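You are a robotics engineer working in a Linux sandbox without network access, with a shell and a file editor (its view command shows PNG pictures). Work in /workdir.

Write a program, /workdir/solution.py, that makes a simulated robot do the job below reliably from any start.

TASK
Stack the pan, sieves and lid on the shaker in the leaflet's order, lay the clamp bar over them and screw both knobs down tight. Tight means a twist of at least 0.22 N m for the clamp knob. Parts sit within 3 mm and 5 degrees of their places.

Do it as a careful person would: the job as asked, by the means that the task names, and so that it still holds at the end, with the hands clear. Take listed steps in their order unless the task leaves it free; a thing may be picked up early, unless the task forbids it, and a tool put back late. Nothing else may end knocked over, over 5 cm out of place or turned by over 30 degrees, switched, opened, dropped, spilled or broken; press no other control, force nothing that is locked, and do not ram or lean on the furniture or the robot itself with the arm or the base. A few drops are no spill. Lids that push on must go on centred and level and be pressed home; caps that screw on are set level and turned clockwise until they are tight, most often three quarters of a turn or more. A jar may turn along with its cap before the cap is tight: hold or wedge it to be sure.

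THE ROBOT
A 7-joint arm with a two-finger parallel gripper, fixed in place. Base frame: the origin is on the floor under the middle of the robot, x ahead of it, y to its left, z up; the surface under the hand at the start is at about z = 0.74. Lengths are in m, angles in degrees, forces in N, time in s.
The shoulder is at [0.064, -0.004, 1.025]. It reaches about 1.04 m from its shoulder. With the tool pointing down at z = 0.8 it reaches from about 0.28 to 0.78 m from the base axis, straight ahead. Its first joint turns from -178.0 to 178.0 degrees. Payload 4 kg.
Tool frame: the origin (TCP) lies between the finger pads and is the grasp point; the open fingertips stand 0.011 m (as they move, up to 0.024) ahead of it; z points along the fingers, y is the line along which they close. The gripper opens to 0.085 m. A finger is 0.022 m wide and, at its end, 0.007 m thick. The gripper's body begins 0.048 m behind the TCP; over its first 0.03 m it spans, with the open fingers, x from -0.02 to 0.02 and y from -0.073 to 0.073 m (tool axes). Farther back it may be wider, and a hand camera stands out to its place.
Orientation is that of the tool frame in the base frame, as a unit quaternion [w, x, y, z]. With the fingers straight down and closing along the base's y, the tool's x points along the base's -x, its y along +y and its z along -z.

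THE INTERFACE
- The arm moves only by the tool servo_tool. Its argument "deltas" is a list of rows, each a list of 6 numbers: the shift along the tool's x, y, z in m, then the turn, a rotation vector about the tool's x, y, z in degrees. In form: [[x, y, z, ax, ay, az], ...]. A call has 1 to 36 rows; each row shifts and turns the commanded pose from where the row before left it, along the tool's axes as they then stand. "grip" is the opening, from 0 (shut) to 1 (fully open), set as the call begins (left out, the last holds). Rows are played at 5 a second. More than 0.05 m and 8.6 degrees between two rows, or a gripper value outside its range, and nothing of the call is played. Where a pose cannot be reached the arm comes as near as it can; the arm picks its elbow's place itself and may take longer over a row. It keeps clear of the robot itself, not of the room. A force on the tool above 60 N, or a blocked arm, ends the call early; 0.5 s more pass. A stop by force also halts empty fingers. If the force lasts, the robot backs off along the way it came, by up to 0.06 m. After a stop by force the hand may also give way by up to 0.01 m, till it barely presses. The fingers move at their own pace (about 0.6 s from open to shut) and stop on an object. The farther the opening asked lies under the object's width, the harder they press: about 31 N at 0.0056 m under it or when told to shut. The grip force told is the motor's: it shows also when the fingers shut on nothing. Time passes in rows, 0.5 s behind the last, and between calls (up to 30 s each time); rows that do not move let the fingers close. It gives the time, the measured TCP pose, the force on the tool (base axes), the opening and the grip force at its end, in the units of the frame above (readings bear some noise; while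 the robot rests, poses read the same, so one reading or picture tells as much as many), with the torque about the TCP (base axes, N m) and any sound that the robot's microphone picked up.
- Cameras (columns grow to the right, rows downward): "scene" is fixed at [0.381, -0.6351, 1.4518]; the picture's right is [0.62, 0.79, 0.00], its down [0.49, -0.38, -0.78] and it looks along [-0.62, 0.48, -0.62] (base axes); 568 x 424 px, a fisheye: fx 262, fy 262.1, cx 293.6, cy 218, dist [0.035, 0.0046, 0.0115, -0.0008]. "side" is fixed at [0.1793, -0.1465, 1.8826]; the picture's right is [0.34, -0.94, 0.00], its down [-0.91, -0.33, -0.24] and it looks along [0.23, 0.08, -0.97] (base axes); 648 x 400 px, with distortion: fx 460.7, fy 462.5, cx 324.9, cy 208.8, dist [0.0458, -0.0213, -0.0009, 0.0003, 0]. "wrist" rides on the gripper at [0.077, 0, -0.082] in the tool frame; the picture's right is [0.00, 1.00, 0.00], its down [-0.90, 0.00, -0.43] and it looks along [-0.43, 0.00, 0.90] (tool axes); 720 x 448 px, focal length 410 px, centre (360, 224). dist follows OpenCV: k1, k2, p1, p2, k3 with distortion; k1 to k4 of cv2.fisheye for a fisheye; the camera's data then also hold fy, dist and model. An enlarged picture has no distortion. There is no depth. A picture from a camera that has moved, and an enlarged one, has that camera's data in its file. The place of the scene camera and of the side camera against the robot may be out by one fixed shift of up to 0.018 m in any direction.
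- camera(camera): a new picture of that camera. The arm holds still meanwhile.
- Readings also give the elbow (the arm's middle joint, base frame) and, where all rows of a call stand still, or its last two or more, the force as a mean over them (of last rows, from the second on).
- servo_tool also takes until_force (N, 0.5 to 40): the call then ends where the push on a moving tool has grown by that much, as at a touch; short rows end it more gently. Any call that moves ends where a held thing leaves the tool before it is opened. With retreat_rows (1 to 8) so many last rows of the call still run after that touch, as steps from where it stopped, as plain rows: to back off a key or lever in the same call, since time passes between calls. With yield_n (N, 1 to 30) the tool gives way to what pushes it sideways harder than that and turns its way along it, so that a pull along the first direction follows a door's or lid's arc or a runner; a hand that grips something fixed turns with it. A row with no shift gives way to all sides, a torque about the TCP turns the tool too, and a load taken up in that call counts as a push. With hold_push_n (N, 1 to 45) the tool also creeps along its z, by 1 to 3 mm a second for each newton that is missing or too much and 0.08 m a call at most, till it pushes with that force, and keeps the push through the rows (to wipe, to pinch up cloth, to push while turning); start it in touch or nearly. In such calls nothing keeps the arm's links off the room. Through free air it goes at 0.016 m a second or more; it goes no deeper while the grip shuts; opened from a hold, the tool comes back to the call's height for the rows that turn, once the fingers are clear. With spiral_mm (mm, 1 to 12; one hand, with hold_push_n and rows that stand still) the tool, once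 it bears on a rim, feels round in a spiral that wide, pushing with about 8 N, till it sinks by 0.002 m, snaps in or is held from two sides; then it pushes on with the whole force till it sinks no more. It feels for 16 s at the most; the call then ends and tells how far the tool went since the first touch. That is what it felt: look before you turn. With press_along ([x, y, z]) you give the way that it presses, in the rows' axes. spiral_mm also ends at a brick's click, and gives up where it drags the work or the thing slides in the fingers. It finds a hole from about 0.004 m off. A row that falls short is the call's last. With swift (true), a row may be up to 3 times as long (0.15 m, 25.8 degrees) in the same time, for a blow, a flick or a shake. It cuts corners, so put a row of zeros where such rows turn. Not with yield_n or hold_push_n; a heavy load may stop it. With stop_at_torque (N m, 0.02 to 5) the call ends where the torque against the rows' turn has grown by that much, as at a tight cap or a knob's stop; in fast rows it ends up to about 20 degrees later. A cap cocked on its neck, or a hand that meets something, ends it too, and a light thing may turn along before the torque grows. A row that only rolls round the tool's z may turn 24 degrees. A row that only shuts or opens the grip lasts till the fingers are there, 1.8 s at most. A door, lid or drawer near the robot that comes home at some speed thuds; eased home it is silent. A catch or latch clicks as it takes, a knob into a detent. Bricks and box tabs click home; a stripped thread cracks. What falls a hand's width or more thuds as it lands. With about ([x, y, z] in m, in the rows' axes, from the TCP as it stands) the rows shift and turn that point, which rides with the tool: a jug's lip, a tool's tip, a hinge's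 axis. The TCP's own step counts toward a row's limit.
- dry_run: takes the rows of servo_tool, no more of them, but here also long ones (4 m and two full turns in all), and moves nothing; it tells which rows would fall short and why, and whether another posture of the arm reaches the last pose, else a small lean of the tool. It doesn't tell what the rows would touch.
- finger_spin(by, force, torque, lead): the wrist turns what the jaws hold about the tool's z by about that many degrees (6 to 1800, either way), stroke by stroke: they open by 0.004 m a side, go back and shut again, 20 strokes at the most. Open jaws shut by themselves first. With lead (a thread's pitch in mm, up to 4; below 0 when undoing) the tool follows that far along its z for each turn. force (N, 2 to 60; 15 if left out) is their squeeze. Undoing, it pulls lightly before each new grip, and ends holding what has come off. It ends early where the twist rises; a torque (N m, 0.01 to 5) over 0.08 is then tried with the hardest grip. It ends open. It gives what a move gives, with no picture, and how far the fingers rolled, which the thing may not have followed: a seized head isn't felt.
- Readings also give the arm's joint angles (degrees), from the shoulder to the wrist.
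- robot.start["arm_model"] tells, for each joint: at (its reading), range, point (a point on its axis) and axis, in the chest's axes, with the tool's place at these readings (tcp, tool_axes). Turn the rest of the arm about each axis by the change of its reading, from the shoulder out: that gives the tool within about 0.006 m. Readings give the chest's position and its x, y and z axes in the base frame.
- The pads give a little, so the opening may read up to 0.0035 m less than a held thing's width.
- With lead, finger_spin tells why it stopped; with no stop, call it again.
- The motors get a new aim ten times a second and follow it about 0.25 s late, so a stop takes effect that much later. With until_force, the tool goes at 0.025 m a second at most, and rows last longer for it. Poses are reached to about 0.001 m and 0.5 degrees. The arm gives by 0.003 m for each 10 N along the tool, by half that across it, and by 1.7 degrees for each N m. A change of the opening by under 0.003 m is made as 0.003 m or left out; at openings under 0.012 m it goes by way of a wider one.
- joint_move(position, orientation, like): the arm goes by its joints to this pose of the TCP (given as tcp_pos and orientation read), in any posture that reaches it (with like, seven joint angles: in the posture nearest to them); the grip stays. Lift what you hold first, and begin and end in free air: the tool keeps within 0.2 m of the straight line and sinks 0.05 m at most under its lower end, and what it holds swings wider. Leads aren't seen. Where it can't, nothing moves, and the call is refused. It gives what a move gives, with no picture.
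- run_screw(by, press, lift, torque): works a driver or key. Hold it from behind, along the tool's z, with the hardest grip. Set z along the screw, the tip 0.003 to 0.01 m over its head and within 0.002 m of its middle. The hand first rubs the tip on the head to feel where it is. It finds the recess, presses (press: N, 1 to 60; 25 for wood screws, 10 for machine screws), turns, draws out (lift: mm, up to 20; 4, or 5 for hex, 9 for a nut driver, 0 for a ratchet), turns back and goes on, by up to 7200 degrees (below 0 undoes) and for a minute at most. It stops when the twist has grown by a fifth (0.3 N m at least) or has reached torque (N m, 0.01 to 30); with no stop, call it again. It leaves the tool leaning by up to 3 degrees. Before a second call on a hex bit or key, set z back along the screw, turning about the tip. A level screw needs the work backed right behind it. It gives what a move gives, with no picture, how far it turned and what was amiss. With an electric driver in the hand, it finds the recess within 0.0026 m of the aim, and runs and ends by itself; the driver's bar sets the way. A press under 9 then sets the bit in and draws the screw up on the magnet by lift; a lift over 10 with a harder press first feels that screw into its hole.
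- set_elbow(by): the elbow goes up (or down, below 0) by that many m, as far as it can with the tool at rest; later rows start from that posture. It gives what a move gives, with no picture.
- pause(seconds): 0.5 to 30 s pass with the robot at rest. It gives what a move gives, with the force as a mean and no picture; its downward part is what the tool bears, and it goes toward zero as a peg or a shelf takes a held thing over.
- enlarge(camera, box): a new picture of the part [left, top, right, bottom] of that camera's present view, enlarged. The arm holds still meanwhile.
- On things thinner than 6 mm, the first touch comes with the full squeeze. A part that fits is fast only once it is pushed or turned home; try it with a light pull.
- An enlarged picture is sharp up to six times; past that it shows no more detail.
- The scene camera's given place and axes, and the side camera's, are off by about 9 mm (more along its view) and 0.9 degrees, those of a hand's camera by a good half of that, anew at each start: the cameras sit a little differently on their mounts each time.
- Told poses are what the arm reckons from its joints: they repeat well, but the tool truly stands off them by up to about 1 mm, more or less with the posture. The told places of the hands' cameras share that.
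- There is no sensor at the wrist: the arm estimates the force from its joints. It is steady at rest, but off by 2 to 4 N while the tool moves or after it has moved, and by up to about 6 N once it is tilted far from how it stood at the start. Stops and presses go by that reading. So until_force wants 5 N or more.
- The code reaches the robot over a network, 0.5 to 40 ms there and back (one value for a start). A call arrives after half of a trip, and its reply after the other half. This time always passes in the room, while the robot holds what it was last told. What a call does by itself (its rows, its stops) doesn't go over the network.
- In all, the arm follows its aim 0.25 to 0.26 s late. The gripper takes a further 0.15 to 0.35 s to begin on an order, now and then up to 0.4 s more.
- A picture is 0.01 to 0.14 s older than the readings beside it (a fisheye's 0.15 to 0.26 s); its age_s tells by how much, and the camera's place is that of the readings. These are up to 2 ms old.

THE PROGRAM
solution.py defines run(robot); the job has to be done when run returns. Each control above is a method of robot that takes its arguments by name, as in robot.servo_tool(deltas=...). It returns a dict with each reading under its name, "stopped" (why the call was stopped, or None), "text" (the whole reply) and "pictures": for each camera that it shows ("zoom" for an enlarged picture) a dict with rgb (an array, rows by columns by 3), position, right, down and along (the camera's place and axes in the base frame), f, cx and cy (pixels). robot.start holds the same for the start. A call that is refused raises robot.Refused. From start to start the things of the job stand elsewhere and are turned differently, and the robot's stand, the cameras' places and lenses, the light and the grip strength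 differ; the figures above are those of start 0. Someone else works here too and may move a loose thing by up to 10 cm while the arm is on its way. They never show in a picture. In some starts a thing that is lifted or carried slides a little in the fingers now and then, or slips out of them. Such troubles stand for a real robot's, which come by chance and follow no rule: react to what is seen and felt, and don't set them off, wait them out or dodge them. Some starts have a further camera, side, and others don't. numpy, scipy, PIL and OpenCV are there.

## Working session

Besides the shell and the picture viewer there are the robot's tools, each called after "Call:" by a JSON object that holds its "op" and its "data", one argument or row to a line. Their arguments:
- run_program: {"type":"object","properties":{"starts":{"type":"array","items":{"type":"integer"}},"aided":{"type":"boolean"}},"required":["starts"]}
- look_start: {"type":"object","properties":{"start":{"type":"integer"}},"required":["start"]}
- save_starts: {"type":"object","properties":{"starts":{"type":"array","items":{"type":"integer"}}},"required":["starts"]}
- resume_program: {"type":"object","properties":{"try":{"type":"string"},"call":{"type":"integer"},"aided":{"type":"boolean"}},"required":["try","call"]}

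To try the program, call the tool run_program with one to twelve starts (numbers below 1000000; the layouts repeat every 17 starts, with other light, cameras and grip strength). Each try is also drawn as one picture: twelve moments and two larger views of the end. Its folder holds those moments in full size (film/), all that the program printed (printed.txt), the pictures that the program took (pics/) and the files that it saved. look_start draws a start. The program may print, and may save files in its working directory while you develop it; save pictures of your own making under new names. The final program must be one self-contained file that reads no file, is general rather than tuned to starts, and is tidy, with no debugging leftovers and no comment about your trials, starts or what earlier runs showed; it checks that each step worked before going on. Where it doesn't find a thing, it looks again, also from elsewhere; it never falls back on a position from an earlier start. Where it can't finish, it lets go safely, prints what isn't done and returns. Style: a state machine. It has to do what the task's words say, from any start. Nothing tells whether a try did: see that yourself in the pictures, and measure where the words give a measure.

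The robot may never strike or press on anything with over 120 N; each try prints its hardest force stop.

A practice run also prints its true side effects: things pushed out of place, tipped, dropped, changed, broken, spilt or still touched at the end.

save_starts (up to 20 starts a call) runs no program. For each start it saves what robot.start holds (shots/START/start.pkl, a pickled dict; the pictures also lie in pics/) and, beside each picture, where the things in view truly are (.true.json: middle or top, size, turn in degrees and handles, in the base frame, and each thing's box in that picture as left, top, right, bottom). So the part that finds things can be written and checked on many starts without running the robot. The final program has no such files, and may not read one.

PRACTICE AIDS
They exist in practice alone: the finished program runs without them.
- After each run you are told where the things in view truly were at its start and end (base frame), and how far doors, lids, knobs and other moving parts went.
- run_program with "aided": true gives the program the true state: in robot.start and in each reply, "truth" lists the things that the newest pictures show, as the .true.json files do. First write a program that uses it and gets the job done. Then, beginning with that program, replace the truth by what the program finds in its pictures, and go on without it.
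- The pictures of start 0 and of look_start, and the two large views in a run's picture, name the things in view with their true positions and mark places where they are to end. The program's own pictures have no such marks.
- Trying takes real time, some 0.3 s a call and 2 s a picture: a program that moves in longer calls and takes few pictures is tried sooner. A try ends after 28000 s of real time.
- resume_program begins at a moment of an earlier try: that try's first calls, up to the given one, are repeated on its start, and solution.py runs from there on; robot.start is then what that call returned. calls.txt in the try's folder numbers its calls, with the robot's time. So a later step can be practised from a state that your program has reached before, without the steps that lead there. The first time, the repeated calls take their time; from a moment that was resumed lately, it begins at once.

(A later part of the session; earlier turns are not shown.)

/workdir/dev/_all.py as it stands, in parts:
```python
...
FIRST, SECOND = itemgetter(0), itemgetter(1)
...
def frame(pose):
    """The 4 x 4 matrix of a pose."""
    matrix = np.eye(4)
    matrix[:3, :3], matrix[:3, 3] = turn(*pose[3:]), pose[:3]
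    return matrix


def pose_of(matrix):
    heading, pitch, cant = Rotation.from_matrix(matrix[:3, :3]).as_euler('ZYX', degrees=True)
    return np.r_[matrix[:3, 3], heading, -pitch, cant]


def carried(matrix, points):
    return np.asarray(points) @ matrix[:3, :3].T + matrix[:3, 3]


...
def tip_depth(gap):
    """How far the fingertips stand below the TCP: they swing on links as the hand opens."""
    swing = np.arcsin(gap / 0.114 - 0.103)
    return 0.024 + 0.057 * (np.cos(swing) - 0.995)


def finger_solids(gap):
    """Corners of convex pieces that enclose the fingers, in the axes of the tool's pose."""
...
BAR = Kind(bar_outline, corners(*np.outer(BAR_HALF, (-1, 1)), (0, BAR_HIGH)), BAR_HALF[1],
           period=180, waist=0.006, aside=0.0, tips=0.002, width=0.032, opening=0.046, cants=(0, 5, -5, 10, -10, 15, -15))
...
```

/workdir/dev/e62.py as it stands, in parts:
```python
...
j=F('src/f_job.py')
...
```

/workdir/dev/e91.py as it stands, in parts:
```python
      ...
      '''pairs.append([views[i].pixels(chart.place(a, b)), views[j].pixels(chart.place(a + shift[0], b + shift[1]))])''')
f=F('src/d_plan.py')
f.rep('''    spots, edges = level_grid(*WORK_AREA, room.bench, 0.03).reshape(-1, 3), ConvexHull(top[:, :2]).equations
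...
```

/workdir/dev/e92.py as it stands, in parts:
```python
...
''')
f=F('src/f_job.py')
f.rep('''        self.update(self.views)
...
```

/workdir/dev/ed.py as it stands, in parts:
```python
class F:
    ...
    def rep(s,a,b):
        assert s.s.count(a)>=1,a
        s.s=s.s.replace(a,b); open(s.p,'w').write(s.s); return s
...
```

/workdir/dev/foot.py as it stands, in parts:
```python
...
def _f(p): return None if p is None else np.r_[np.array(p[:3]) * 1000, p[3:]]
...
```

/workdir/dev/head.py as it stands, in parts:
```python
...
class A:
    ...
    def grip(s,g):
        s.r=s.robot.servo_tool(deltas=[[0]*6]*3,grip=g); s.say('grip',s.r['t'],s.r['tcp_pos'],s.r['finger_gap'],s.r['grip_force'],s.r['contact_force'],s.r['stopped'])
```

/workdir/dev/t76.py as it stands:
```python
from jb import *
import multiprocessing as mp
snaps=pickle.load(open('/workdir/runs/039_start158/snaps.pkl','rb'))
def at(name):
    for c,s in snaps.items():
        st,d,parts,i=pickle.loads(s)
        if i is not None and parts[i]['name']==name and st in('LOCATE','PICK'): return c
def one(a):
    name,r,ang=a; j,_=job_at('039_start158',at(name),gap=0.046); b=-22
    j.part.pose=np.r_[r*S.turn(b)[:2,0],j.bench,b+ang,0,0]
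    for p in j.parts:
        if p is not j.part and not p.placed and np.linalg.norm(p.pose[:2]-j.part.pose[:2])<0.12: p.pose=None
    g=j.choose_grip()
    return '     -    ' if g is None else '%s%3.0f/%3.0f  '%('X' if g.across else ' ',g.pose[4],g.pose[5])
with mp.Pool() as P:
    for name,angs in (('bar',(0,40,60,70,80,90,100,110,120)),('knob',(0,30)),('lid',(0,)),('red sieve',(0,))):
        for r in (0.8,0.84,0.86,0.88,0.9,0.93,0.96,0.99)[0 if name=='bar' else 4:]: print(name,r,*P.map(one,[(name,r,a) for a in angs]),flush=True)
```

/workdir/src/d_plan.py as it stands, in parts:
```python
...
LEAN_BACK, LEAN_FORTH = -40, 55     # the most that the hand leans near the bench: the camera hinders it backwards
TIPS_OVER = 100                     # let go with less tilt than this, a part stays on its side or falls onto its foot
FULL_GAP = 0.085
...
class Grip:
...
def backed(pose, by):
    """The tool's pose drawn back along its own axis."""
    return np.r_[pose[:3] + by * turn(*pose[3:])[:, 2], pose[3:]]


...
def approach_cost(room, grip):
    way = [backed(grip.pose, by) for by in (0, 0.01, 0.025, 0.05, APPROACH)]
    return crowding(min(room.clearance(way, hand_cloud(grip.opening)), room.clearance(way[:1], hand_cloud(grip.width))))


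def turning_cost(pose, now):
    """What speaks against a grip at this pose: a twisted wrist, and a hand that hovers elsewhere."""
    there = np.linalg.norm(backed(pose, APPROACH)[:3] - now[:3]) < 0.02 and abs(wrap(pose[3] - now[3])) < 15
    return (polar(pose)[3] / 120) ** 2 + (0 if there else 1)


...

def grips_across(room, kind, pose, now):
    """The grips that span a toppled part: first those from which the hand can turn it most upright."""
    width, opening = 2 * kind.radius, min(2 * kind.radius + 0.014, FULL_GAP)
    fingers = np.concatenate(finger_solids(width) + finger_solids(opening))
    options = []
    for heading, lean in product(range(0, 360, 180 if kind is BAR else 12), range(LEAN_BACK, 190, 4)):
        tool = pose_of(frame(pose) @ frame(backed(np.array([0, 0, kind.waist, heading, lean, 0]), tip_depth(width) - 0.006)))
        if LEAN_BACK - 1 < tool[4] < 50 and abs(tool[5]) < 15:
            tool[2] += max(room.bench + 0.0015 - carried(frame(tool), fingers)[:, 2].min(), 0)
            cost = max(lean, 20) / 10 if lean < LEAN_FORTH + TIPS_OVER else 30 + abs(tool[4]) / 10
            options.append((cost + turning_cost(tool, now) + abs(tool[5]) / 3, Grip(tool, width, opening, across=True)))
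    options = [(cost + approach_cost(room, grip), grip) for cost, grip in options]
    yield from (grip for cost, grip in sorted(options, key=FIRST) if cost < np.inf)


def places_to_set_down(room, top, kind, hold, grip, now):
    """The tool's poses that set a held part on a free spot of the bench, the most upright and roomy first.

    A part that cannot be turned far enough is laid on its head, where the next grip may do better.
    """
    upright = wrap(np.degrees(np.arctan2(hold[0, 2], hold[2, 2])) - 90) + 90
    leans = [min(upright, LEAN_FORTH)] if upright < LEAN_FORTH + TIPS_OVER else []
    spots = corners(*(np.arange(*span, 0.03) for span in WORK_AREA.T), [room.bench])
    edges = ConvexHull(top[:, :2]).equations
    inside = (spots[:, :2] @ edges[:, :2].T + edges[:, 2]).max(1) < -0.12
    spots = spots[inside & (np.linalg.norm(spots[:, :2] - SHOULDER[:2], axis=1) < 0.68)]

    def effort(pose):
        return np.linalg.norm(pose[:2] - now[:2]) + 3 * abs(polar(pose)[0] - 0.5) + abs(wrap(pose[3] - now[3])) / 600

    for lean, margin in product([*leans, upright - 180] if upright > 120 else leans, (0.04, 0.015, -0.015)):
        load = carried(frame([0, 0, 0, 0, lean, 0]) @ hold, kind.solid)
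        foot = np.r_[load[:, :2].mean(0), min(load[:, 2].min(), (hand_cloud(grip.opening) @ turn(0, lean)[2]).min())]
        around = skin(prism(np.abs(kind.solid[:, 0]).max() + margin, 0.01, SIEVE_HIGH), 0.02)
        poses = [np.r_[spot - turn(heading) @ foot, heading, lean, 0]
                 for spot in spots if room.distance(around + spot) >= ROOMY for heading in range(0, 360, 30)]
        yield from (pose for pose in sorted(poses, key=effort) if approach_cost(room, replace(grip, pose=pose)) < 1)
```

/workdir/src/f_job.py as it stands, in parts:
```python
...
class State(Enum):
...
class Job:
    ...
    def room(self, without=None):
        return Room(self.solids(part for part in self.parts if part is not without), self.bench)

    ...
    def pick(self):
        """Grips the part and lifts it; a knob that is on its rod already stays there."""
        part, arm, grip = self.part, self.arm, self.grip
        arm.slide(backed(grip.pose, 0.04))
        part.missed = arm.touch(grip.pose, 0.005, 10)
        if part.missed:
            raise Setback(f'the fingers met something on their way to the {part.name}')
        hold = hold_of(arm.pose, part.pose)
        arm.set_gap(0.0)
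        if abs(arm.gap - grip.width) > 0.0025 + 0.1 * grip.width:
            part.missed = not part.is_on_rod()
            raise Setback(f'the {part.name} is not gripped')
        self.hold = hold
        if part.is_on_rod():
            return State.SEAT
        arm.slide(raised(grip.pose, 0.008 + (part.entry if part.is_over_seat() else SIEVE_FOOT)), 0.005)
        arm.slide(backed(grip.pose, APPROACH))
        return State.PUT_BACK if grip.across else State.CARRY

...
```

```bash
cd /workdir/dev; cp -r ../src src_v33; cat > e93.py <<'E'
from ed import F
f=F('src/d_plan.py')
f.span('''def grips_across''','''def places_to_set_down''','''def grips_across(room, kind, pose, now):
    """The grips that span a toppled part, or a far bar askew: first those from which it is best set upright."""
    width, options = 2 * kind.radius, []
    headings, skews = ((0, 180), (0, 25, -25, 45, -45)) if kind is BAR else (range(0, 360, 12), (0,))
    for skew in skews:
        span = (width + 0.022 * np.sin(np.radians(abs(skew)))) / np.cos(np.radians(skew))
        opening = min(span + 0.014, FULL_GAP)
        fingers = np.concatenate(finger_solids(width) + finger_solids(opening))
        for heading, lean in product(headings, range(LEAN_BACK, 190, 4)):
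            pinch = np.array([0, 0, kind.waist, heading + skew, lean, 0])
            tool = pose_of(frame(pose) @ frame(backed(pinch, tip_depth(width) - 0.006)))
            if LEAN_BACK - 1 < tool[4] < 50 and abs(tool[5]) < 15:
                tool[2] += max(room.bench + 0.0015 - carried(frame(tool), fingers)[:, 2].min(), 0)
                cost = max(lean, 20) / 10 if lean < LEAN_FORTH + TIPS_OVER else 30 + abs(tool[4]) / 10
                cost += turning_cost(tool, now) + abs(tool[5]) / 3 + abs(skew) / 20
                options.append((cost, Grip(tool, width, opening, across=True)))
    options = [(cost + approach_cost(room, grip), grip) for cost, grip in options]
    yield from (grip for cost, grip in sorted(options, key=FIRST) if cost < np.inf)


''')
f=F('src/f_job.py')
f.rep('''        if abs(arm.gap - grip.width) > 0.0025 + 0.1 * grip.width:
''','''        if not 0.9 * grip.width - 0.0025 < arm.gap < max(1.1 * grip.width + 0.0025, grip.opening - 0.014):
''')
E
python3 e93.py; python3 t76.py | head -8; cat > x_far.py <<'E'
_gts = grips_to_seat
def grips_to_seat(room, seat_room, kind, pose, seat, now):
    return iter(()) if kind is BAR and np.hypot(*pose[:2]) > 0.72 else _gts(room, seat_room, kind, pose, seat, now)
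_ga = grips_across
def grips_across(room, kind, pose, now):
    return (g for g in _ga(room, kind, pose, now) if kind is not BAR or (g.opening > _J['least'] and g.pose[4] > _J['lean']))
def _HOOK(j, state):
    r = j.arm.robot
    if state is State.CHOOSE and j.part is None:
        for p in j.parts[:9]: p.placed = True
        odd = abs(j.parts[9].pose[0] - 0.815) < 0.01 or abs(j.parts[9].pose[0] - 0.741) < 0.006
        _J['least'], _J['lean'] = (0.07, 42) if odd else (0.055, 30)
    if state is State.PUT_BACK:
        T = [t for t in r.camera(camera='wrist')['truth'] if 'bar' in t['name']]
        print('held: gap', j.arm.gap, 'tool', _f(j.arm.pose), 'was', _f(j.part.pose), [(t['centre'], t['yaw'], t['tilt']) for t in T])
    if state is State.CHOOSE and j.parts[9].placed: return State.END
E
cd ..; ./mk.sh with dev/x_far.py
```

```text
bar 0.8   10/  0     10/  0     10/  0     -0/ -5     -0/ -5      0/  5     -0/  5     -0/  5     10/ -0  
bar 0.84   20/  0     20/  0     28/  0     28/ -5     10/-10      0/ 15     10/ 10     20/  5     28/ -0  
bar 0.86   20/  0     20/  0     28/ -5      0/-15     -0/-15      0/ 15     -0/ 15     36/  5     36/  0  
bar 0.88   20/  0     28/  0     36/ -5     20/-15   X 24/ -0   X 28/  0     20/ 15     28/ 10     36/  5  
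bar 0.9   28/ -0     36/  0     36/-10     28/-15   X 28/  0   X-40/  0   X 28/  0     28/ 15     28/ 10  
bar 0.93   28/ -0     36/ -5     36/-15   X 32/  0   X-40/  0        -     X-40/  0   X 32/  0     36/ 15  
bar 0.96   36/  0     36/-15   X 36/ -0   X-40/  0   X 48/ -0        -          -     X-40/  0   X 36/  0  
bar 0.99 X 40/ -0   X 44/  0   X 44/ -0   X 48/ -0        -          -          -          -          -    
1799 solution.pyTraceback (most recent call last):
  File "/workdir/dev/t76.py", line 17, in <module>
    for r in (0.8,0.84,0.86,0.88,0.9,0.93,0.96,0.99)[0 if name=='bar' else 4:]: print(name,r,*P.map(one,[(name,r,a) for a in angs]),flush=True)
                                                                                ~~~~~^^^^^^^^^^^^^^^^^^^^^^^^^^^^^^^^^^^^^^^^^^^^^^^^^^^^^^^^^^
BrokenPipeError: [Errno 32] Broken pipe
Exception ignored on flushing sys.stdout:
BrokenPipeError: [Errno 32] Broken pipe
```

Call:
{"op": "run_program", "data": {
  "starts": [154,158,140,146],
  "aided": true
}}

```text
start 154: the program ran to its end; ended at 740 s after 183 calls; force stops 0; side effects: none; picture: runs/040_start154/film.png
truly, at the start (base frame, m): catch pan middle [0.488, 0.206, 0.752], turned -31.0 degrees; purple sieve middle [0.381, 0.382, 0.752], turned -73.0 degrees; blue sieve middle [0.37, -0.139, 0.752], turned -30.0 degrees; green sieve middle [0.587, 0.348, 0.752], turned 2.0 degrees; yellow sieve middle [0.583, -0.175, 0.752], turned -12.0 degrees; orange sieve middle [0.359, 0.131, 0.752], turned -57.0 degrees; red sieve middle [0.607, -0.343, 0.752], turned -70.0 degrees; white sieve middle [0.628, -0.047, 0.752], turned -161.0 degrees; sieve lid middle [0.439, -0.265, 0.754], turned -112.0 degrees; clamp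 bar middle [0.816, -0.188, 0.746], turned -108.0 degrees; clamp knob middle [0.322, 0.0, 0.75], turned 84.0 degrees; clamp knob middle [0.704, 0.105, 0.75], turned 25.0 degrees
truly, at the end (base frame, m): catch pan middle [0.488, 0.206, 0.752], turned -31.0 degrees; purple sieve middle [0.381, 0.382, 0.752], turned -73.0 degrees; blue sieve middle [0.37, -0.139, 0.752], turned -30.0 degrees; green sieve middle [0.587, 0.348, 0.752], turned 2.0 degrees; yellow sieve middle [0.583, -0.175, 0.752], turned -12.0 degrees; orange sieve middle [0.359, 0.131, 0.752], turned -57.0 degrees; red sieve middle [0.607, -0.343, 0.752], turned -70.0 degrees; white sieve middle [0.628, -0.047, 0.752], turned -161.0 degrees; sieve lid middle [0.439, -0.265, 0.754], turned -112.0 degrees; clamp bar middle [0.829, -0.204, 0.746], turned -63.0 degrees; clamp knob middle [0.322, 0.0, 0.75], turned 84.0 degrees; clamp knob middle [0.704, 0.105, 0.75], turned 25.0 degrees
#30 PICK bar - the bar is not gripped
#49 PICK bar - slip z37
#60 LOCATE bar - there is no way to grip the bar
#70 LOCATE bar - there is no way to grip the bar
#80 LOCATE bar - there is no way to grip the bar
#90 LOCATE bar - there is no way to grip the bar
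#100 LOCATE bar - there is no way to grip the bar
#110 LOCATE bar - there is no way to grip the bar
#120 LOCATE bar - there is no way to grip the bar
#130 LOCATE bar - there is no way to grip the bar
#140 LOCATE bar - there is no way to grip the bar
#150 LOCATE bar - there is no way to grip the bar
#160 LOCATE bar - there is no way to grip the bar
#170 LOCATE bar - there is no way to grip the bar
#180 LOCATE bar - there is no way to grip the bar
Not done: bar, knob, knob - there is no way to grip the bar

start 158: the program ran to its end; ended at 161 s after 59 calls; force stops 0; side effects: none; picture: runs/040_start158/film.png
truly, at the start (base frame, m): catch pan middle [0.725, 0.11, 0.752], turned -81.0 degrees; purple sieve middle [0.59, 0.1, 0.752], turned 83.0 degrees; blue sieve middle [0.446, -0.09, 0.752], turned -177.0 degrees; green sieve middle [0.727, 0.245, 0.752], turned -78.0 degrees; yellow sieve middle [0.502, -0.477, 0.752], turned 45.0 degrees; orange sieve middle [0.746, -0.035, 0.752], turned 115.0 degrees; red sieve middle [0.801, -0.438, 0.752], turned -119.0 degrees; white sieve middle [0.435, 0.036, 0.752], turned 34.0 degrees; sieve lid middle [0.586, -0.354, 0.754], turned -78.0 degrees; clamp bar middle [0.785, -0.232, 0.746], turned -92.0 degrees; clamp knob middle [0.433, -0.203, 0.75], turned -63.0 degrees; clamp knob middle [0.579, 0.261, 0.75], turned -163.0 degrees
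truly, at the end (base frame, m): catch pan middle [0.725, 0.11, 0.752], turned -81.0 degrees; purple sieve middle [0.59, 0.1, 0.752], turned 83.0 degrees; blue sieve middle [0.446, -0.09, 0.752], turned -177.0 degrees; green sieve middle [0.727, 0.245, 0.752], turned -78.0 degrees; yellow sieve middle [0.502, -0.477, 0.752], turned 45.0 degrees; orange sieve middle [0.746, -0.035, 0.752], turned 115.0 degrees; red sieve middle [0.801, -0.438, 0.752], turned -119.0 degrees; white sieve middle [0.435, 0.036, 0.752], turned 34.0 degrees; sieve lid middle [0.586, -0.354, 0.754], turned -78.0 degrees; clamp bar middle [0.589, -0.099, 0.957], turned -90.0 degrees; clamp knob middle [0.433, -0.203, 0.75], turned -63.0 degrees; clamp knob middle [0.579, 0.261, 0.75], turned -163.0 degrees
held: gap 0.032 tool [ 764.7 -183.8  836.1  -67.5   32.2   -0.3] was [ 784.3 -232.2  740.4   87.7   -0.     0. ] [([0.771, -0.197, 0.811], -67.0, 0)]

start 140: the program ran to its end; ended at 269 s after 105 calls; force stops 0; side effects: none; picture: runs/040_start140/film.png
truly, at the start (base frame, m): catch pan middle [0.586, 0.073, 0.752], turned -13.0 degrees; purple sieve middle [0.385, 0.315, 0.752], turned 26.0 degrees; blue sieve middle [0.542, -0.405, 0.752], turned -156.0 degrees; green sieve middle [0.647, 0.204, 0.752], turned 81.0 degrees; yellow sieve middle [0.416, -0.492, 0.752], turned 87.0 degrees; orange sieve middle [0.537, 0.249, 0.752], turned -79.0 degrees; red sieve middle [0.563, -0.264, 0.752], turned -39.0 degrees; white sieve middle [0.37, 0.13, 0.752], turned 61.0 degrees; sieve lid middle [0.374, -0.369, 0.754], turned 89.0 degrees; clamp bar middle [0.742, -0.141, 0.746], turned -138.0 degrees; clamp knob middle [0.35, -0.01, 0.75], turned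 147.0 degrees; clamp knob middle [0.606, -0.167, 0.75], turned -105.0 degrees
truly, at the end (base frame, m): catch pan middle [0.586, 0.073, 0.752], turned -13.0 degrees; purple sieve middle [0.385, 0.315, 0.752], turned 26.0 degrees; blue sieve middle [0.542, -0.405, 0.752], turned -156.0 degrees; green sieve middle [0.647, 0.204, 0.752], turned 81.0 degrees; yellow sieve middle [0.416, -0.492, 0.752], turned 87.0 degrees; orange sieve middle [0.537, 0.249, 0.752], turned -79.0 degrees; red sieve middle [0.563, -0.264, 0.752], turned -39.0 degrees; white sieve middle [0.37, 0.13, 0.752], turned 61.0 degrees; sieve lid middle [0.374, -0.369, 0.754], turned 89.0 degrees; clamp bar middle [0.491, -0.101, 0.957], turned -90.0 degrees; clamp knob middle [0.35, -0.01, 0.75], turned 147.0 degrees; clamp knob middle [0.606, -0.167, 0.75], turned -105.0 degrees
#33 PICK bar - slip z50
#53 PICK bar - slip z37
held: gap 0.0328 tool [ 686.6 -104.7  823.8  -38.    44.     0. ] was [ 740.5 -146.5  739.5   97.1   -0.     0. ] [([0.703, -0.119, 0.798], -44.0, 1)]

start 146: the program ran to its end; ended at 154 s after 60 calls; force stops 0; side effects: none; picture: runs/040_start146/film.png
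truly, at the start (base frame, m): catch pan middle [0.455, 0.161, 0.752], turned 74.0 degrees; purple sieve middle [0.578, 0.228, 0.752], turned -109.0 degrees; blue sieve middle [0.582, -0.246, 0.752], turned 77.0 degrees; green sieve middle [0.718, -0.046, 0.752], turned -71.0 degrees; yellow sieve middle [0.379, -0.455, 0.752], turned -148.0 degrees; orange sieve middle [0.612, 0.394, 0.752], turned 150.0 degrees; red sieve middle [0.717, -0.45, 0.752], turned -39.0 degrees; white sieve middle [0.389, -0.133, 0.752], turned -34.0 degrees; sieve lid middle [0.577, -0.439, 0.754], turned 143.0 degrees; clamp bar middle [0.726, -0.215, 0.746], turned 43.0 degrees; clamp knob middle [0.44, -0.241, 0.75], turned 3.0 degrees; clamp knob middle [0.447, 0.254, 0.75], turned 52.0 degrees
truly, at the end (base frame, m): catch pan middle [0.455, 0.161, 0.752], turned 74.0 degrees; purple sieve middle [0.578, 0.228, 0.752], turned -109.0 degrees; blue sieve middle [0.582, -0.246, 0.752], turned 77.0 degrees; green sieve middle [0.718, -0.046, 0.752], turned -71.0 degrees; yellow sieve middle [0.379, -0.455, 0.752], turned -148.0 degrees; orange sieve middle [0.612, 0.394, 0.752], turned 150.0 degrees; red sieve middle [0.717, -0.45, 0.752], turned -39.0 degrees; white sieve middle [0.389, -0.133, 0.752], turned -34.0 degrees; sieve lid middle [0.577, -0.439, 0.754], turned 143.0 degrees; clamp bar middle [0.54, -0.05, 0.957], turned -90.0 degrees; clamp knob middle [0.44, -0.241, 0.75], turned 3.0 degrees; clamp knob middle [0.447, 0.254, 0.75], turned 52.0 degrees
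held: gap 0.032 tool [ 677.8 -232.2  835.3   18.5   32.2    0.2] was [ 727.1 -215.1  740.9   43.4   -0.     0. ] [([0.689, -0.228, 0.811], 19.0, 1)]
```

```bash
cd /workdir && cat mk.sh && wc -l src/*.py && cat src/a_base.py src/b_view.py
```

```text
#!/bin/bash
# mk.sh | mk.sh final | mk.sh resume RUN CALL [experiment.py] | mk.sh with extra.py
cd /workdir
if [ "$1" = final ]; then cat src/*.py > solution.py; else cat src/*.py dev/foot.py > solution.py; fi
if [ "$1" = resume ]; then python3 -c "
import pickle,base64; s=pickle.load(open('runs/$2/snaps.pkl','rb'))[$3]; print('_RESUME =', ($3, base64.b64encode(s).decode()))" >> solution.py; [ -n "$4" ] && cat $4 >> solution.py; fi
if [ "$1" = with ]; then cat $2 >> solution.py; fi
python3 -m py_compile solution.py && wc -l solution.py
  124 src/a_base.py
  315 src/b_view.py
  398 src/c_find.py
  274 src/d_plan.py
   96 src/e_arm.py
  495 src/f_job.py
 1702 total
"""Builds the sieve stack on the shaker, lays the clamp bar over it and screws both knobs tight.

Everything is found with the wrist camera, whose mount is calibrated first on the bench's grain
and on the fingertips. Lengths are in m and angles in degrees. A pose is [x, y, z, heading, lean,
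cant]; with all three angles at zero, the z axis of a part points up and that of the tool down.
"""
from dataclasses import dataclass, replace
from enum import Enum, auto
from functools import lru_cache
from itertools import chain, islice, product, takewhile
from operator import itemgetter

import cv2
import numpy as np
from scipy.optimize import least_squares, linear_sum_assignment
from scipy.spatial import ConvexHull
from scipy.spatial.transform import Rotation

# Sizes of the parts. Heights count from a part's foot.
RIM_OUT, RIM_IN, FOOT_RADIUS, MESH_RADIUS = 0.040, 0.038, 0.0348, 0.0337
SIEVE_HIGH, SIEVE_FOOT, MESH_HIGH = 0.025, 0.007, 0.0076
LID_RADIUS, LID_DISC, LID_HIGH, LID_GRIP, LID_CAP = 0.0394, 0.0103, 0.028, 0.009, 0.0065
BAR_HALF, BAR_HIGH, BAR_HOLE, BAR_EYE = np.array([0.095, 0.016]), 0.012, 0.0052, 0.011
KNOB_HIGH, KNOB_RADIUS, KNOB_LOBE, KNOB_BORE, KNOB_BRASS = 0.0215, 0.0157, 0.001, 0.00416, 0.00619
KNOB_HUB, HUB_RADIUS = 0.0093, 0.008
# Sizes of the shaker and the leaflet. Heights count from the bench.
PLATE_HALF, PLATE, SEAT_TOP, SEAT_IN, SEAT_OUT = np.array([0.09, 0.055]), 0.056, 0.0605, 0.0375, 0.0436
ROD_SPAN, ROD_RADIUS, ROD_TOP, COLLAR_RADIUS, COLLAR_TOP = 0.075, 0.004, 0.237, 0.009, 0.211
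LEAFLET_WIDE, LEAFLET_LONG, LEAFLET_SLOPE, LEAFLET_DEEP = 0.42, 0.303, 60.0, 0.195
BENCH_ABOUT, WORK_AREA = 0.74, np.array([[0.1, -0.8], [1.05, 0.7]])

# Colours as log(red / green), log(blue / green) in white light.
SIEVES = {'purple': (0.35, 0.56), 'blue': (-0.28, 0.54), 'green': (-0.55, -0.49), 'yellow': (0.22, -1.24),
          'orange': (0.72, -0.69), 'red': (1.05, -0.15), 'white': (0.0, 0.0)}
WOOD, TEAL, BRASS, GREY = np.float32([(0.11, -0.24), (-0.47, 0.08), (0.2, -0.8), (0.0, 0.0)])
TOOL_DOWN = np.diag([1.0, -1.0, -1.0])
UP = np.array([0.0, 0.0, 1.0])
FIRST, SECOND = itemgetter(0), itemgetter(1)


# ---------------------------------------------------------------- geometry

def wrap(angle, period=360.0):
    return (angle + period / 2) % period - period / 2


def turn(heading, lean=0.0, cant=0.0):
    h, l, c = np.radians([heading, -lean, cant])
    ch, sh, cl, sl, cc, sc = np.cos(h), np.sin(h), np.cos(l), np.sin(l), np.cos(c), np.sin(c)
    return np.array([[ch * cl, ch * sl * sc - sh * cc, ch * sl * cc + sh * sc],
                     [sh * cl, sh * sl * sc + ch * cc, sh * sl * cc - ch * sc],
                     [-sl, cl * sc, cl * cc]])


def frame(pose):
    """The 4 x 4 matrix of a pose."""
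    matrix = np.eye(4)
    matrix[:3, :3], matrix[:3, 3] = turn(*pose[3:]), pose[:3]
    return matrix


def pose_of(matrix):
    heading, pitch, cant = Rotation.from_matrix(matrix[:3, :3]).as_euler('ZYX', degrees=True)
    return np.r_[matrix[:3, 3], heading, -pitch, cant]


def carried(matrix, points):
    return np.asarray(points) @ matrix[:3, :3].T + matrix[:3, 3]


def local(matrix, points):
    return (np.asarray(points) - matrix[:3, 3]) @ matrix[:3, :3]


def raised(pose, by):
    return np.asarray(pose, float) + [0, 0, by, 0, 0, 0]


def tilt_of(pose):
    return np.degrees(np.arccos(np.clip(turn(*pose[3:])[2, 2], -1, 1)))


def circle(radius, height=0.0, centre=(0.0, 0.0), count=60):
    """Points of a level circle, their tangents and their outward directions."""
    angle = np.arange(count) * 2 * np.pi / count
    out = np.stack([np.cos(angle), np.sin(angle), np.zeros(count)], 1)
    return radius * out + [*centre, height], np.cross(UP, out), out


def segment(start, end, count=12):
    """Points of a straight edge, clear of its ends, and their tangents."""
    start, end = np.asarray(start, float), np.asarray(end, float)
    points = start + np.linspace(0.08, 0.92, count)[:, None] * (end - start)
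    return points, np.tile((end - start) / np.linalg.norm(end - start), (count, 1))


def corners(xs, ys, zs):
    return np.array([[x, y, z] for x in xs for y in ys for z in zs])


def prism(radius, low, high, centre=(0.0, 0.0)):
    """The corners of a twelve-sided prism round an upright cylinder."""
    return np.concatenate([circle(1.035 * radius, height, centre, 12)[0] for height in (low, high)])


# ---------------------------------------------------------------- the hand

def tip_depth(gap):
    """How far the fingertips stand below the TCP: they swing on links as the hand opens."""
    swing = np.arcsin(gap / 0.114 - 0.103)
    return 0.024 + 0.057 * (np.cos(swing) - 0.995)


def finger_solids(gap):
    """Corners of convex pieces that enclose the fingers, in the axes of the tool's pose."""
    tip, inner = -tip_depth(gap), gap / 2
    solids = []
    for side in (-1, 1):
        pad = corners((-0.011, 0.011), (side * inner, side * (inner + 0.007)), (tip, tip + 0.038))
        back = corners((-0.009, 0.009), (side * inner, side * (inner + 0.014)), (tip + 0.008, tip + 0.04))
        link = np.r_[corners((-0.019, 0.019), (side * inner, side * (inner + 0.027)), (tip + 0.041,)),
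                     corners((-0.019, 0.019), (side * 0.01, side * (0.066 + 0.12 * gap)), (0.058 - 0.3 * gap, 0.09))]
        solids += [pad, back, link]
    return solids


# ---------------------------------------------------------------- pictures

FINE = 0.25     # pixels between the samples across an edge


def even_tone(rgb):
    """A picture's tone, sharpened by as much as its strongest edges are blurred."""
    tone = np.sqrt(rgb.astype(np.float32))
    greys = [cv2.GaussianBlur(tone.mean(2), (0, 0), blur) for blur in (0.5, 2.0)]
    fine, coarse = (cv2.dilate(np.hypot(cv2.Sobel(grey, -1, 1, 0), cv2.Sobel(grey, -1, 0, 1)), None) for grey in greys)
    strong = coarse >= np.percentile(coarse, 99)
    gain = np.clip(2.5 * (2.6 - np.median(fine[strong] / coarse[strong])), 0, 2)
    return cv2.addWeighted(cv2.GaussianBlur(tone, (0, 0), 0.6), 1 + gain, cv2.GaussianBlur(tone, (0, 0), 1.5), -gain, 0)


class View:
    """A wrist picture with the camera's pose; mount is its correction in the camera's own axes."""

    def __init__(self, picture, tool, gap, mount):
        self.rgb, self.tool, self.gap = picture['rgb'], tool, gap
        self.focal, self.centre = picture['f'], np.array([picture['cx'], picture['cy']])
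        axes = np.array([picture['right'], picture['down'], picture['along']]).T
        self.told = np.array(picture['position']), Rotation.from_matrix(axes).as_matrix()
        self.tone = even_tone(self.rgb)
        soft = np.log(cv2.GaussianBlur(self.rgb.astype(np.float32), (0, 0), 1.0) + 6)
        self.hue, self.light = soft[..., ::2] - soft[..., 1:2], soft.mean(2)
        self.remount(mount)

    def remount(self, mount):
        self.eye = self.told[0] + self.told[1] @ mount[:3]
        self.axes = self.told[1] @ Rotation.from_rotvec(mount[3:6]).as_matrix()

    def pixels(self, points):
        seen = (np.asarray(points) - self.eye) @ self.axes
        return self.centre + self.focal * seen[..., :2] / np.maximum(seen[..., 2:], 1e-3)

    def on_level(self, pixels, height):
        """Where the rays through these pixels meet a level plane."""
        flat = (np.asarray(pixels, float) - self.centre) / self.focal
        rays = flat @ self.axes[:, :2].T + self.axes[:, 2]
        return self.eye + rays * ((height - self.eye[2]) / rays[..., 2:])

    def read(self, image, points):
        """An image's values where these points are seen, and zero outside the picture."""
        pixels = self.pixels(points).astype(np.float32)
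        if pixels.ndim == 2:
            return cv2.remap(image, pixels[None], None, cv2.INTER_LINEAR)[0]
        return cv2.remap(image, pixels, None, cv2.INTER_LINEAR)

    def clear_of(self, solids=()):
        """A mask of the pixels that neither the fingers nor these convex solids cover."""
        mask = np.ones(self.rgb.shape[:2], np.float32)
        fingers = [carried(self.tool, solid) for solid in finger_solids(self.gap)]
        for solid in [*fingers, *solids]:
            depth = (solid - self.eye) @ self.axes[:, 2] - 0.02
            front, behind = np.flatnonzero(depth > 0), np.flatnonzero(depth <= 0)
            cuts = [solid[i] + (solid[j] - solid[i]) * depth[i] / (depth[i] - depth[j]) for i in front for j in behind]
            if len(front):
                cv2.fillConvexPoly(mask, cv2.convexHull(self.pixels([*solid[front], *cuts]).astype(np.int32)), 0)
        return cv2.erode(mask, np.ones((7, 7)), borderValue=0)

    def balance(self, wood):
        """Takes the light's colour out of the hue, and measures lightness against the bench's."""
        self.bench = (np.linalg.norm((self.hue - wood) * [2, 1], axis=2) < 0.17).astype(np.float32)
        self.hue = self.hue - wood + WOOD
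        lit = self.light[(self.bench > 0) & (self.clear_of() > 0)]
        self.light = self.light - (np.percentile(lit, 60) if lit.size > 5000 else np.percentile(self.light, 70))

    def like(self, colour):
        """From 0 to 1 for each pixel: how near it is to this colour."""
        return np.exp(-(colour_miss(self.hue, colour) / 0.15) ** 2)


def colour_miss(hue, colour):
    """The distance of a hue from a colour, which gloss may pale and shade may deepen."""
    colour = np.float32(colour)
    depth = np.clip(hue @ colour / max(colour @ colour, 1e-6), 0.6, 1.8)
    return np.linalg.norm(hue - depth[..., None] * colour, axis=-1)


def wood_hue(views):
    """The bench's hue in this light: the commonest warm colour in these pictures."""
    hues = np.concatenate([view.hue[::4, ::4][view.light[::4, ::4] > 4] for view in views])
    warm = hues[hues[:, 0] - hues[:, 1] > np.percentile(hues[:, 0] - hues[:, 1], 60)]
    return np.median(warm, 0).astype(np.float32)


class Chart:
    """A raster of a level plane, with rows along x, on which several views are laid over one another."""

    def __init__(self, views, masks, area, height, step=0.00125):
        self.views, self.origin, self.step = views, np.r_[area[0], height], step
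        self.shape = tuple(int(count) for count in (area[1] - area[0]) / self.step)
        self.masks = [self.lay(view, mask) > 0.5 for view, mask in zip(views, masks)]
        self.seen = np.any(self.masks, 0).astype(np.float32)

    def lay(self, view, image):
        seen = view.axes.T @ np.column_stack([(0, self.step, 0), (self.step, 0, 0), self.origin - view.eye])
        homography = np.vstack([view.focal * seen[:2] + view.centre[:, None] * seen[2], seen[2]])
        return cv2.warpPerspective(image, homography, self.shape[::-1], flags=cv2.INTER_LINEAR | cv2.WARP_INVERSE_MAP)

    def blend(self, layer_of):
        """The mean of the views' layers, in which a near view counts for more."""
        total, weights = 0.0, 1e-3
        for view, mask in zip(self.views, self.masks):
            weight = mask / np.float32(view.eye[2] - self.origin[2]) ** 2
            total += layer_of(view) * weight
            weights += weight
        return total / weights

    def place(self, row, column):
        return self.origin + self.step * np.array([row, column, 0])

    def mean(self, image_of):
        return self.blend(lambda view: self.lay(view, np.float32(image_of(view))))

    def offsets(self, reach):
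        """The x and y of the cells of a square kernel."""
        line = np.arange(-int(reach / self.step) - 1, int(reach / self.step) + 2, dtype=np.float32) * self.step
        return np.meshgrid(line, line, indexing='ij')

    def average(self, layer, kernel, weight=1.0):
        """A layer's weighted mean under a kernel round each cell; it fades where most of that is unseen."""
        kernel = np.float32(kernel) / np.sum(kernel)
        seen = np.maximum(cv2.filter2D(self.seen, -1, kernel, borderType=cv2.BORDER_CONSTANT), 0.6)
        return cv2.filter2D(layer, -1, np.float32(kernel * weight), borderType=cv2.BORDER_CONSTANT) / seen

    def in_ring(self, layer, inner, outer):
        radius = np.hypot(*self.offsets(outer))
        return self.average(layer, (radius >= inner) & (radius <= outer))

    def round_edges(self, inner, outer):
        """From 0 to 1 for each cell: how well edges run round it between these radii."""
        def slopes(view):
            xx, yy, xy = np.zeros((3, *self.shape), np.float32)
            for channel in cv2.split(view.tone):
                tone = self.lay(view, channel)
                dx, dy = (cv2.Sobel(tone, -1, *order, scale=0.125) for order in ((0, 1), (1, 0)))
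                for one, other, total in ((dx, dx, xx), (dy, dy, yy), (dx, dy, xy)):
                    cv2.accumulateProduct(one, other, total)
            return np.stack([xx - yy, 2 * xy]) / (xx + yy + 0.1)

        x, y = self.offsets(outer)
        ring, angle = (np.hypot(x, y) >= inner) & (np.hypot(x, y) <= outer), 2 * np.arctan2(y, x)
        layers = self.blend(slopes)
        return sum(self.average(layer, ring, wave(angle)) for layer, wave in zip(layers, (np.cos, np.sin)))

    def peaks(self, score, least, apart):
        """The x and y of the score's summits, the highest first."""
        score, places = score.copy(), []
        while score.max() > least and len(places) < 40:
            row, column = np.unravel_index(score.argmax(), score.shape)
            places.append(self.place(row, column)[:2])
            cv2.circle(score, (int(column), int(row)), int(apart / self.step), 0, -1)
        return places


def edge_profiles(view, points, tangents, offsets, rising):
    """For each model point, its normal in the picture, and how sure an edge is at these offsets along it."""
    pixels = view.pixels(points)
    along = view.pixels(points + 1e-4 * tangents) - pixels
    along /= np.linalg.norm(along, axis=1, keepdims=True) + 1e-12
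    normal = along[:, ::-1] * [1, -1]
    comb = pixels[:, None] + np.r_[offsets[0] - FINE, offsets, offsets[-1] + FINE][:, None] * normal[:, None]
    tone = np.mean([cv2.remap(view.tone, (comb + shift * along[:, None]).astype(np.float32), None, cv2.INTER_CUBIC,
                              borderMode=cv2.BORDER_REPLICATE) for shift in range(-3, 4)], 0)
    slope = cv2.GaussianBlur(tone[:, 2:] - tone[:, :-2], (7, 1), 1.5) / (2 * FINE)
    strength = slope.mean(2).clip(0) * 1.7 if rising else np.linalg.norm(slope, axis=2)
    peaks = strength * (strength >= cv2.dilate(strength, np.ones((1, 7))))
    return normal, peaks ** 2 / (peaks ** 2 + 0.2 ** 2)


def blurred_edges(edges, blur):
    """For each offset, the surest edge near it, faded by its distance; and that distance in pixels."""
    shifts = np.arange(-int(2.5 * blur / FINE), int(2.5 * blur / FINE) + 1)
    padded = np.pad(edges, ((0, 0), (shifts[-1], shifts[-1])))
    near = np.lib.stride_tricks.sliding_window_view(padded, len(shifts), 1) * np.exp(-0.5 * (shifts * FINE / blur) ** 2)
    return near.max(2), shifts[near.argmax(2)] * FINE


def best_steps(edges, slopes, taken, blurs):
    """The further steps of a pose that lay most model points on edges, and the share that they lay there.

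    slopes tells how far each step moves each point along its normal. A swarm of trials is narrowed
    down over the blurs, since a plain descent would catch on a neighbouring edge.
    """
    size, middle, some = len(taken), edges.shape[1] // 2, slice(None, None, len(edges) // 320 + 1)
    chance, best, scatter = np.random.default_rng(0), np.zeros((100, size)), 2.0 * blurs[0]
    for blur in blurs:
        shape = np.linalg.cholesky(np.linalg.inv(slopes.T @ slopes / (len(edges) * scatter ** 2) + np.eye(size)))
        trials = np.r_[best, (best + chance.normal(size=(30, *best.shape)) @ shape.T).reshape(-1, size)]
        columns = cv2.gemm(np.float32(trials), np.float32(slopes[some].T), 1 / FINE, None, 0) + middle
        rows = np.indices(columns.shape, np.float32)[1]
        sure = cv2.remap(np.float32(blurred_edges(edges[some], blur)[0]), columns, rows, cv2.INTER_NEAREST,
                         borderMode=cv2.BORDER_REPLICATE)
        best, scatter = trials[np.argsort(0.004 * ((trials + taken) ** 2).sum(1) - sure.mean(1))[:100]], 0.4 * blur
    steps, (sure, pull) = best[0], blurred_edges(edges, blurs[-1])

    def cells(steps):
        return np.arange(len(edges)), np.clip(np.rint(slopes @ steps / FINE).astype(int) + middle, 0, 2 * middle)

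    for _ in range(4):
        at = cells(steps)
        weights, aims = sure[at] ** 2, (at[1] - middle) * FINE + pull[at]
        steps = np.linalg.solve(slopes.T * weights @ slopes + np.eye(size), slopes.T @ (weights * aims) - taken)
    return steps, sure[cells(steps)].mean()


def fit_outline(views, masks, outline, pose, spread, reach, pivot=None, rising=False):
    """Fits a pose to the edges that lie within reach pixels. Returns it, and the share of points on edges.

    outline(eye) gives the points and tangents of the edges that show from a place in the thing's
    own axes. spread tells how far the pose may be off, along and about the axes of the pivot
    frame, which is its own if none is given.
    """
    pivot = frame(pose) if pivot is None else pivot
    rest, moves = np.linalg.inv(pivot) @ frame(pose), np.diag(np.asarray(spread, float))[np.flatnonzero(spread)]
    taken, share = np.zeros(len(moves)), 0.0

    def placed(steps):
        return pivot @ frame(steps @ moves) @ rest

    for blurs in (np.geomspace(max(reach / 5, 1.5), 0.8, 5), (1.0, 0.7, 0.7)):
        offsets = FINE * np.arange(-int(reach / FINE), int(reach / FINE) + 1)
        matrix, edges, slopes = placed(taken), [], []
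        for view, mask in zip(views, masks):
            points, tangents = outline(local(matrix, view.eye))
            shown = view.read(mask, carried(matrix, points)) > 0.9
            if shown.sum() >= 4:
                points, tangents = points[shown], tangents[shown] @ matrix[:3, :3].T
                normal, profiles = edge_profiles(view, carried(matrix, points), tangents, offsets, rising)
                moved = [view.pixels(carried(placed(taken + 0.01 * step), points)) for step in np.eye(len(moves))]
                slopes.append(100 * ((moved - view.pixels(carried(matrix, points))) * normal).sum(2).T)
                edges.append(profiles)
        if sum(map(len, edges)) < 20:
            return np.array(pose, float), 0.0
        steps, share = best_steps(np.concatenate(edges), np.concatenate(slopes), taken, blurs)
        taken, reach = taken + steps, 5
    return pose_of(placed(taken)), share


# ---------------------------------------------------------------- calibration

def grain_matches(views, bench, search):
    """Pairs of pixels in two views that show the same patch of the bench's grain."""
    masks = [view.bench * (view.light > -0.7) for view in views]
    chart, half = Chart(views, masks, np.array([(0.1, -0.8), (1.0, 0.6)]), bench, 0.0012), 16
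    grains, usable, matches = [], [], []
    for view, mask in zip(views, masks):
        light = chart.lay(view, np.log(view.rgb.mean(2, dtype=np.float32) + 6))
        grains.append(cv2.GaussianBlur(light, (0, 0), 1.0) - cv2.GaussianBlur(light, (0, 0), 5.0))
        usable.append(cv2.blur(chart.lay(view, mask), (45, 45))[48:-48:28, 48:-48:28] > 0.985)
    for i, j in zip(*np.triu_indices(len(views), 1)):
        pairs = []
        for a, b in np.argwhere(usable[i] & usable[j]) * 28 + 48:
            wide = half + search
            score = cv2.matchTemplate(grains[j][a - wide:a + wide + 1, b - wide:b + wide + 1],
                                      grains[i][a - half:a + half + 1, b - half:b + half + 1], cv2.TM_CCOEFF_NORMED)
            k, m = np.unravel_index(score.argmax(), score.shape)
            if score[k, m] > 0.7 and 0 < min(k, m) and max(k, m) < 2 * search:
                shift = [at - search + 0.5 * (line[0] - line[2]) / min(line[0] - 2 * line[1] + line[2], -1e-6)
                         for at, line in ((k, score[k - 1:k + 2, m]), (m, score[k, m - 1:m + 2]))]
                pairs.append([views[i].pixels(chart.place(a, b)), views[j].pixels(chart.place(a + shift[0], b + shift[1]))])
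        if len(pairs) > 3:
            matches.append((views[i], views[j], np.array(pairs)))
    return matches


def fingertip_edges(gap):
    """The edges of the two pads that stand against the background, running with it on their left."""
    tip, edges = -tip_depth(gap), []
    for side in (-1, 1):
        y = side * gap / 2
        ends = [((0.006, y, tip), (-0.006, y, tip)), ((-0.011, y, tip + 0.008), (-0.011, y, tip + 0.024)),
                ((0.0101, y + side * 0.0055, tip + 0.0022), (0.0101, y + side * 0.0015, tip + 0.0022))]
        edges += [segment(*pair[::side], 8) for pair in ends]
    return [np.concatenate(column) for column in zip(*edges)]


def brightest(views):
    """The mean of the brighter half of the views' tones: only what rides on the hand stays sharp in it."""
    rows = zip(*(view.tone for view in views))
    return np.array([np.sort(row, 0)[len(views) // 2:].mean(0) for row in rows])


def calibrate(views, mount, bench):
    """The camera's mount and the bench's height that make the views agree; None if they cannot."""
    def misses(mount, bench):
        for view in views:
            view.remount(mount)
        return np.concatenate([(one.on_level(pairs[:, 0], bench) - other.on_level(pairs[:, 1], bench))[:, :2]
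                               for one, other, pairs in matches]).ravel() * 1000

    def solve(function, first):
        return least_squares(function, first, loss='soft_l1', f_scale=0.5, x_scale=1e-3).x

    for search in (30, 4):
        matches = grain_matches(views, bench, search)
        if sum(len(match[2]) for match in matches) < 60:
            return None
        *mount, bench = solve(lambda x: np.r_[misses(x[:6], x[6]), 30 * x[:6]], np.r_[mount, bench])
        mount = np.array(mount)
        misses(mount, bench)
    view = views[-1]
    own_tone, view.tone = view.tone, brightest(views)
    hand, share = fit_outline([view], [np.ones_like(view.light)], lambda eye: fingertip_edges(view.gap),
                              pose_of(view.tool), [0.002, 0.002, 0.003, 0, 0, 0], 10, rising=True)
    view.tone = own_tone
    if share > 0.6:
        told = np.median([(other.tool[:3, 3] - other.told[0]) @ other.told[1] for other in views], 0)
        mount[:3] += told - (hand[:3] - view.told[0]) @ view.told[1]
        bench = solve(lambda x: misses(mount, x[0]), [bench])[0]
    return (mount, bench) if np.median(np.abs(misses(mount, bench))) < 1.5 else None
```

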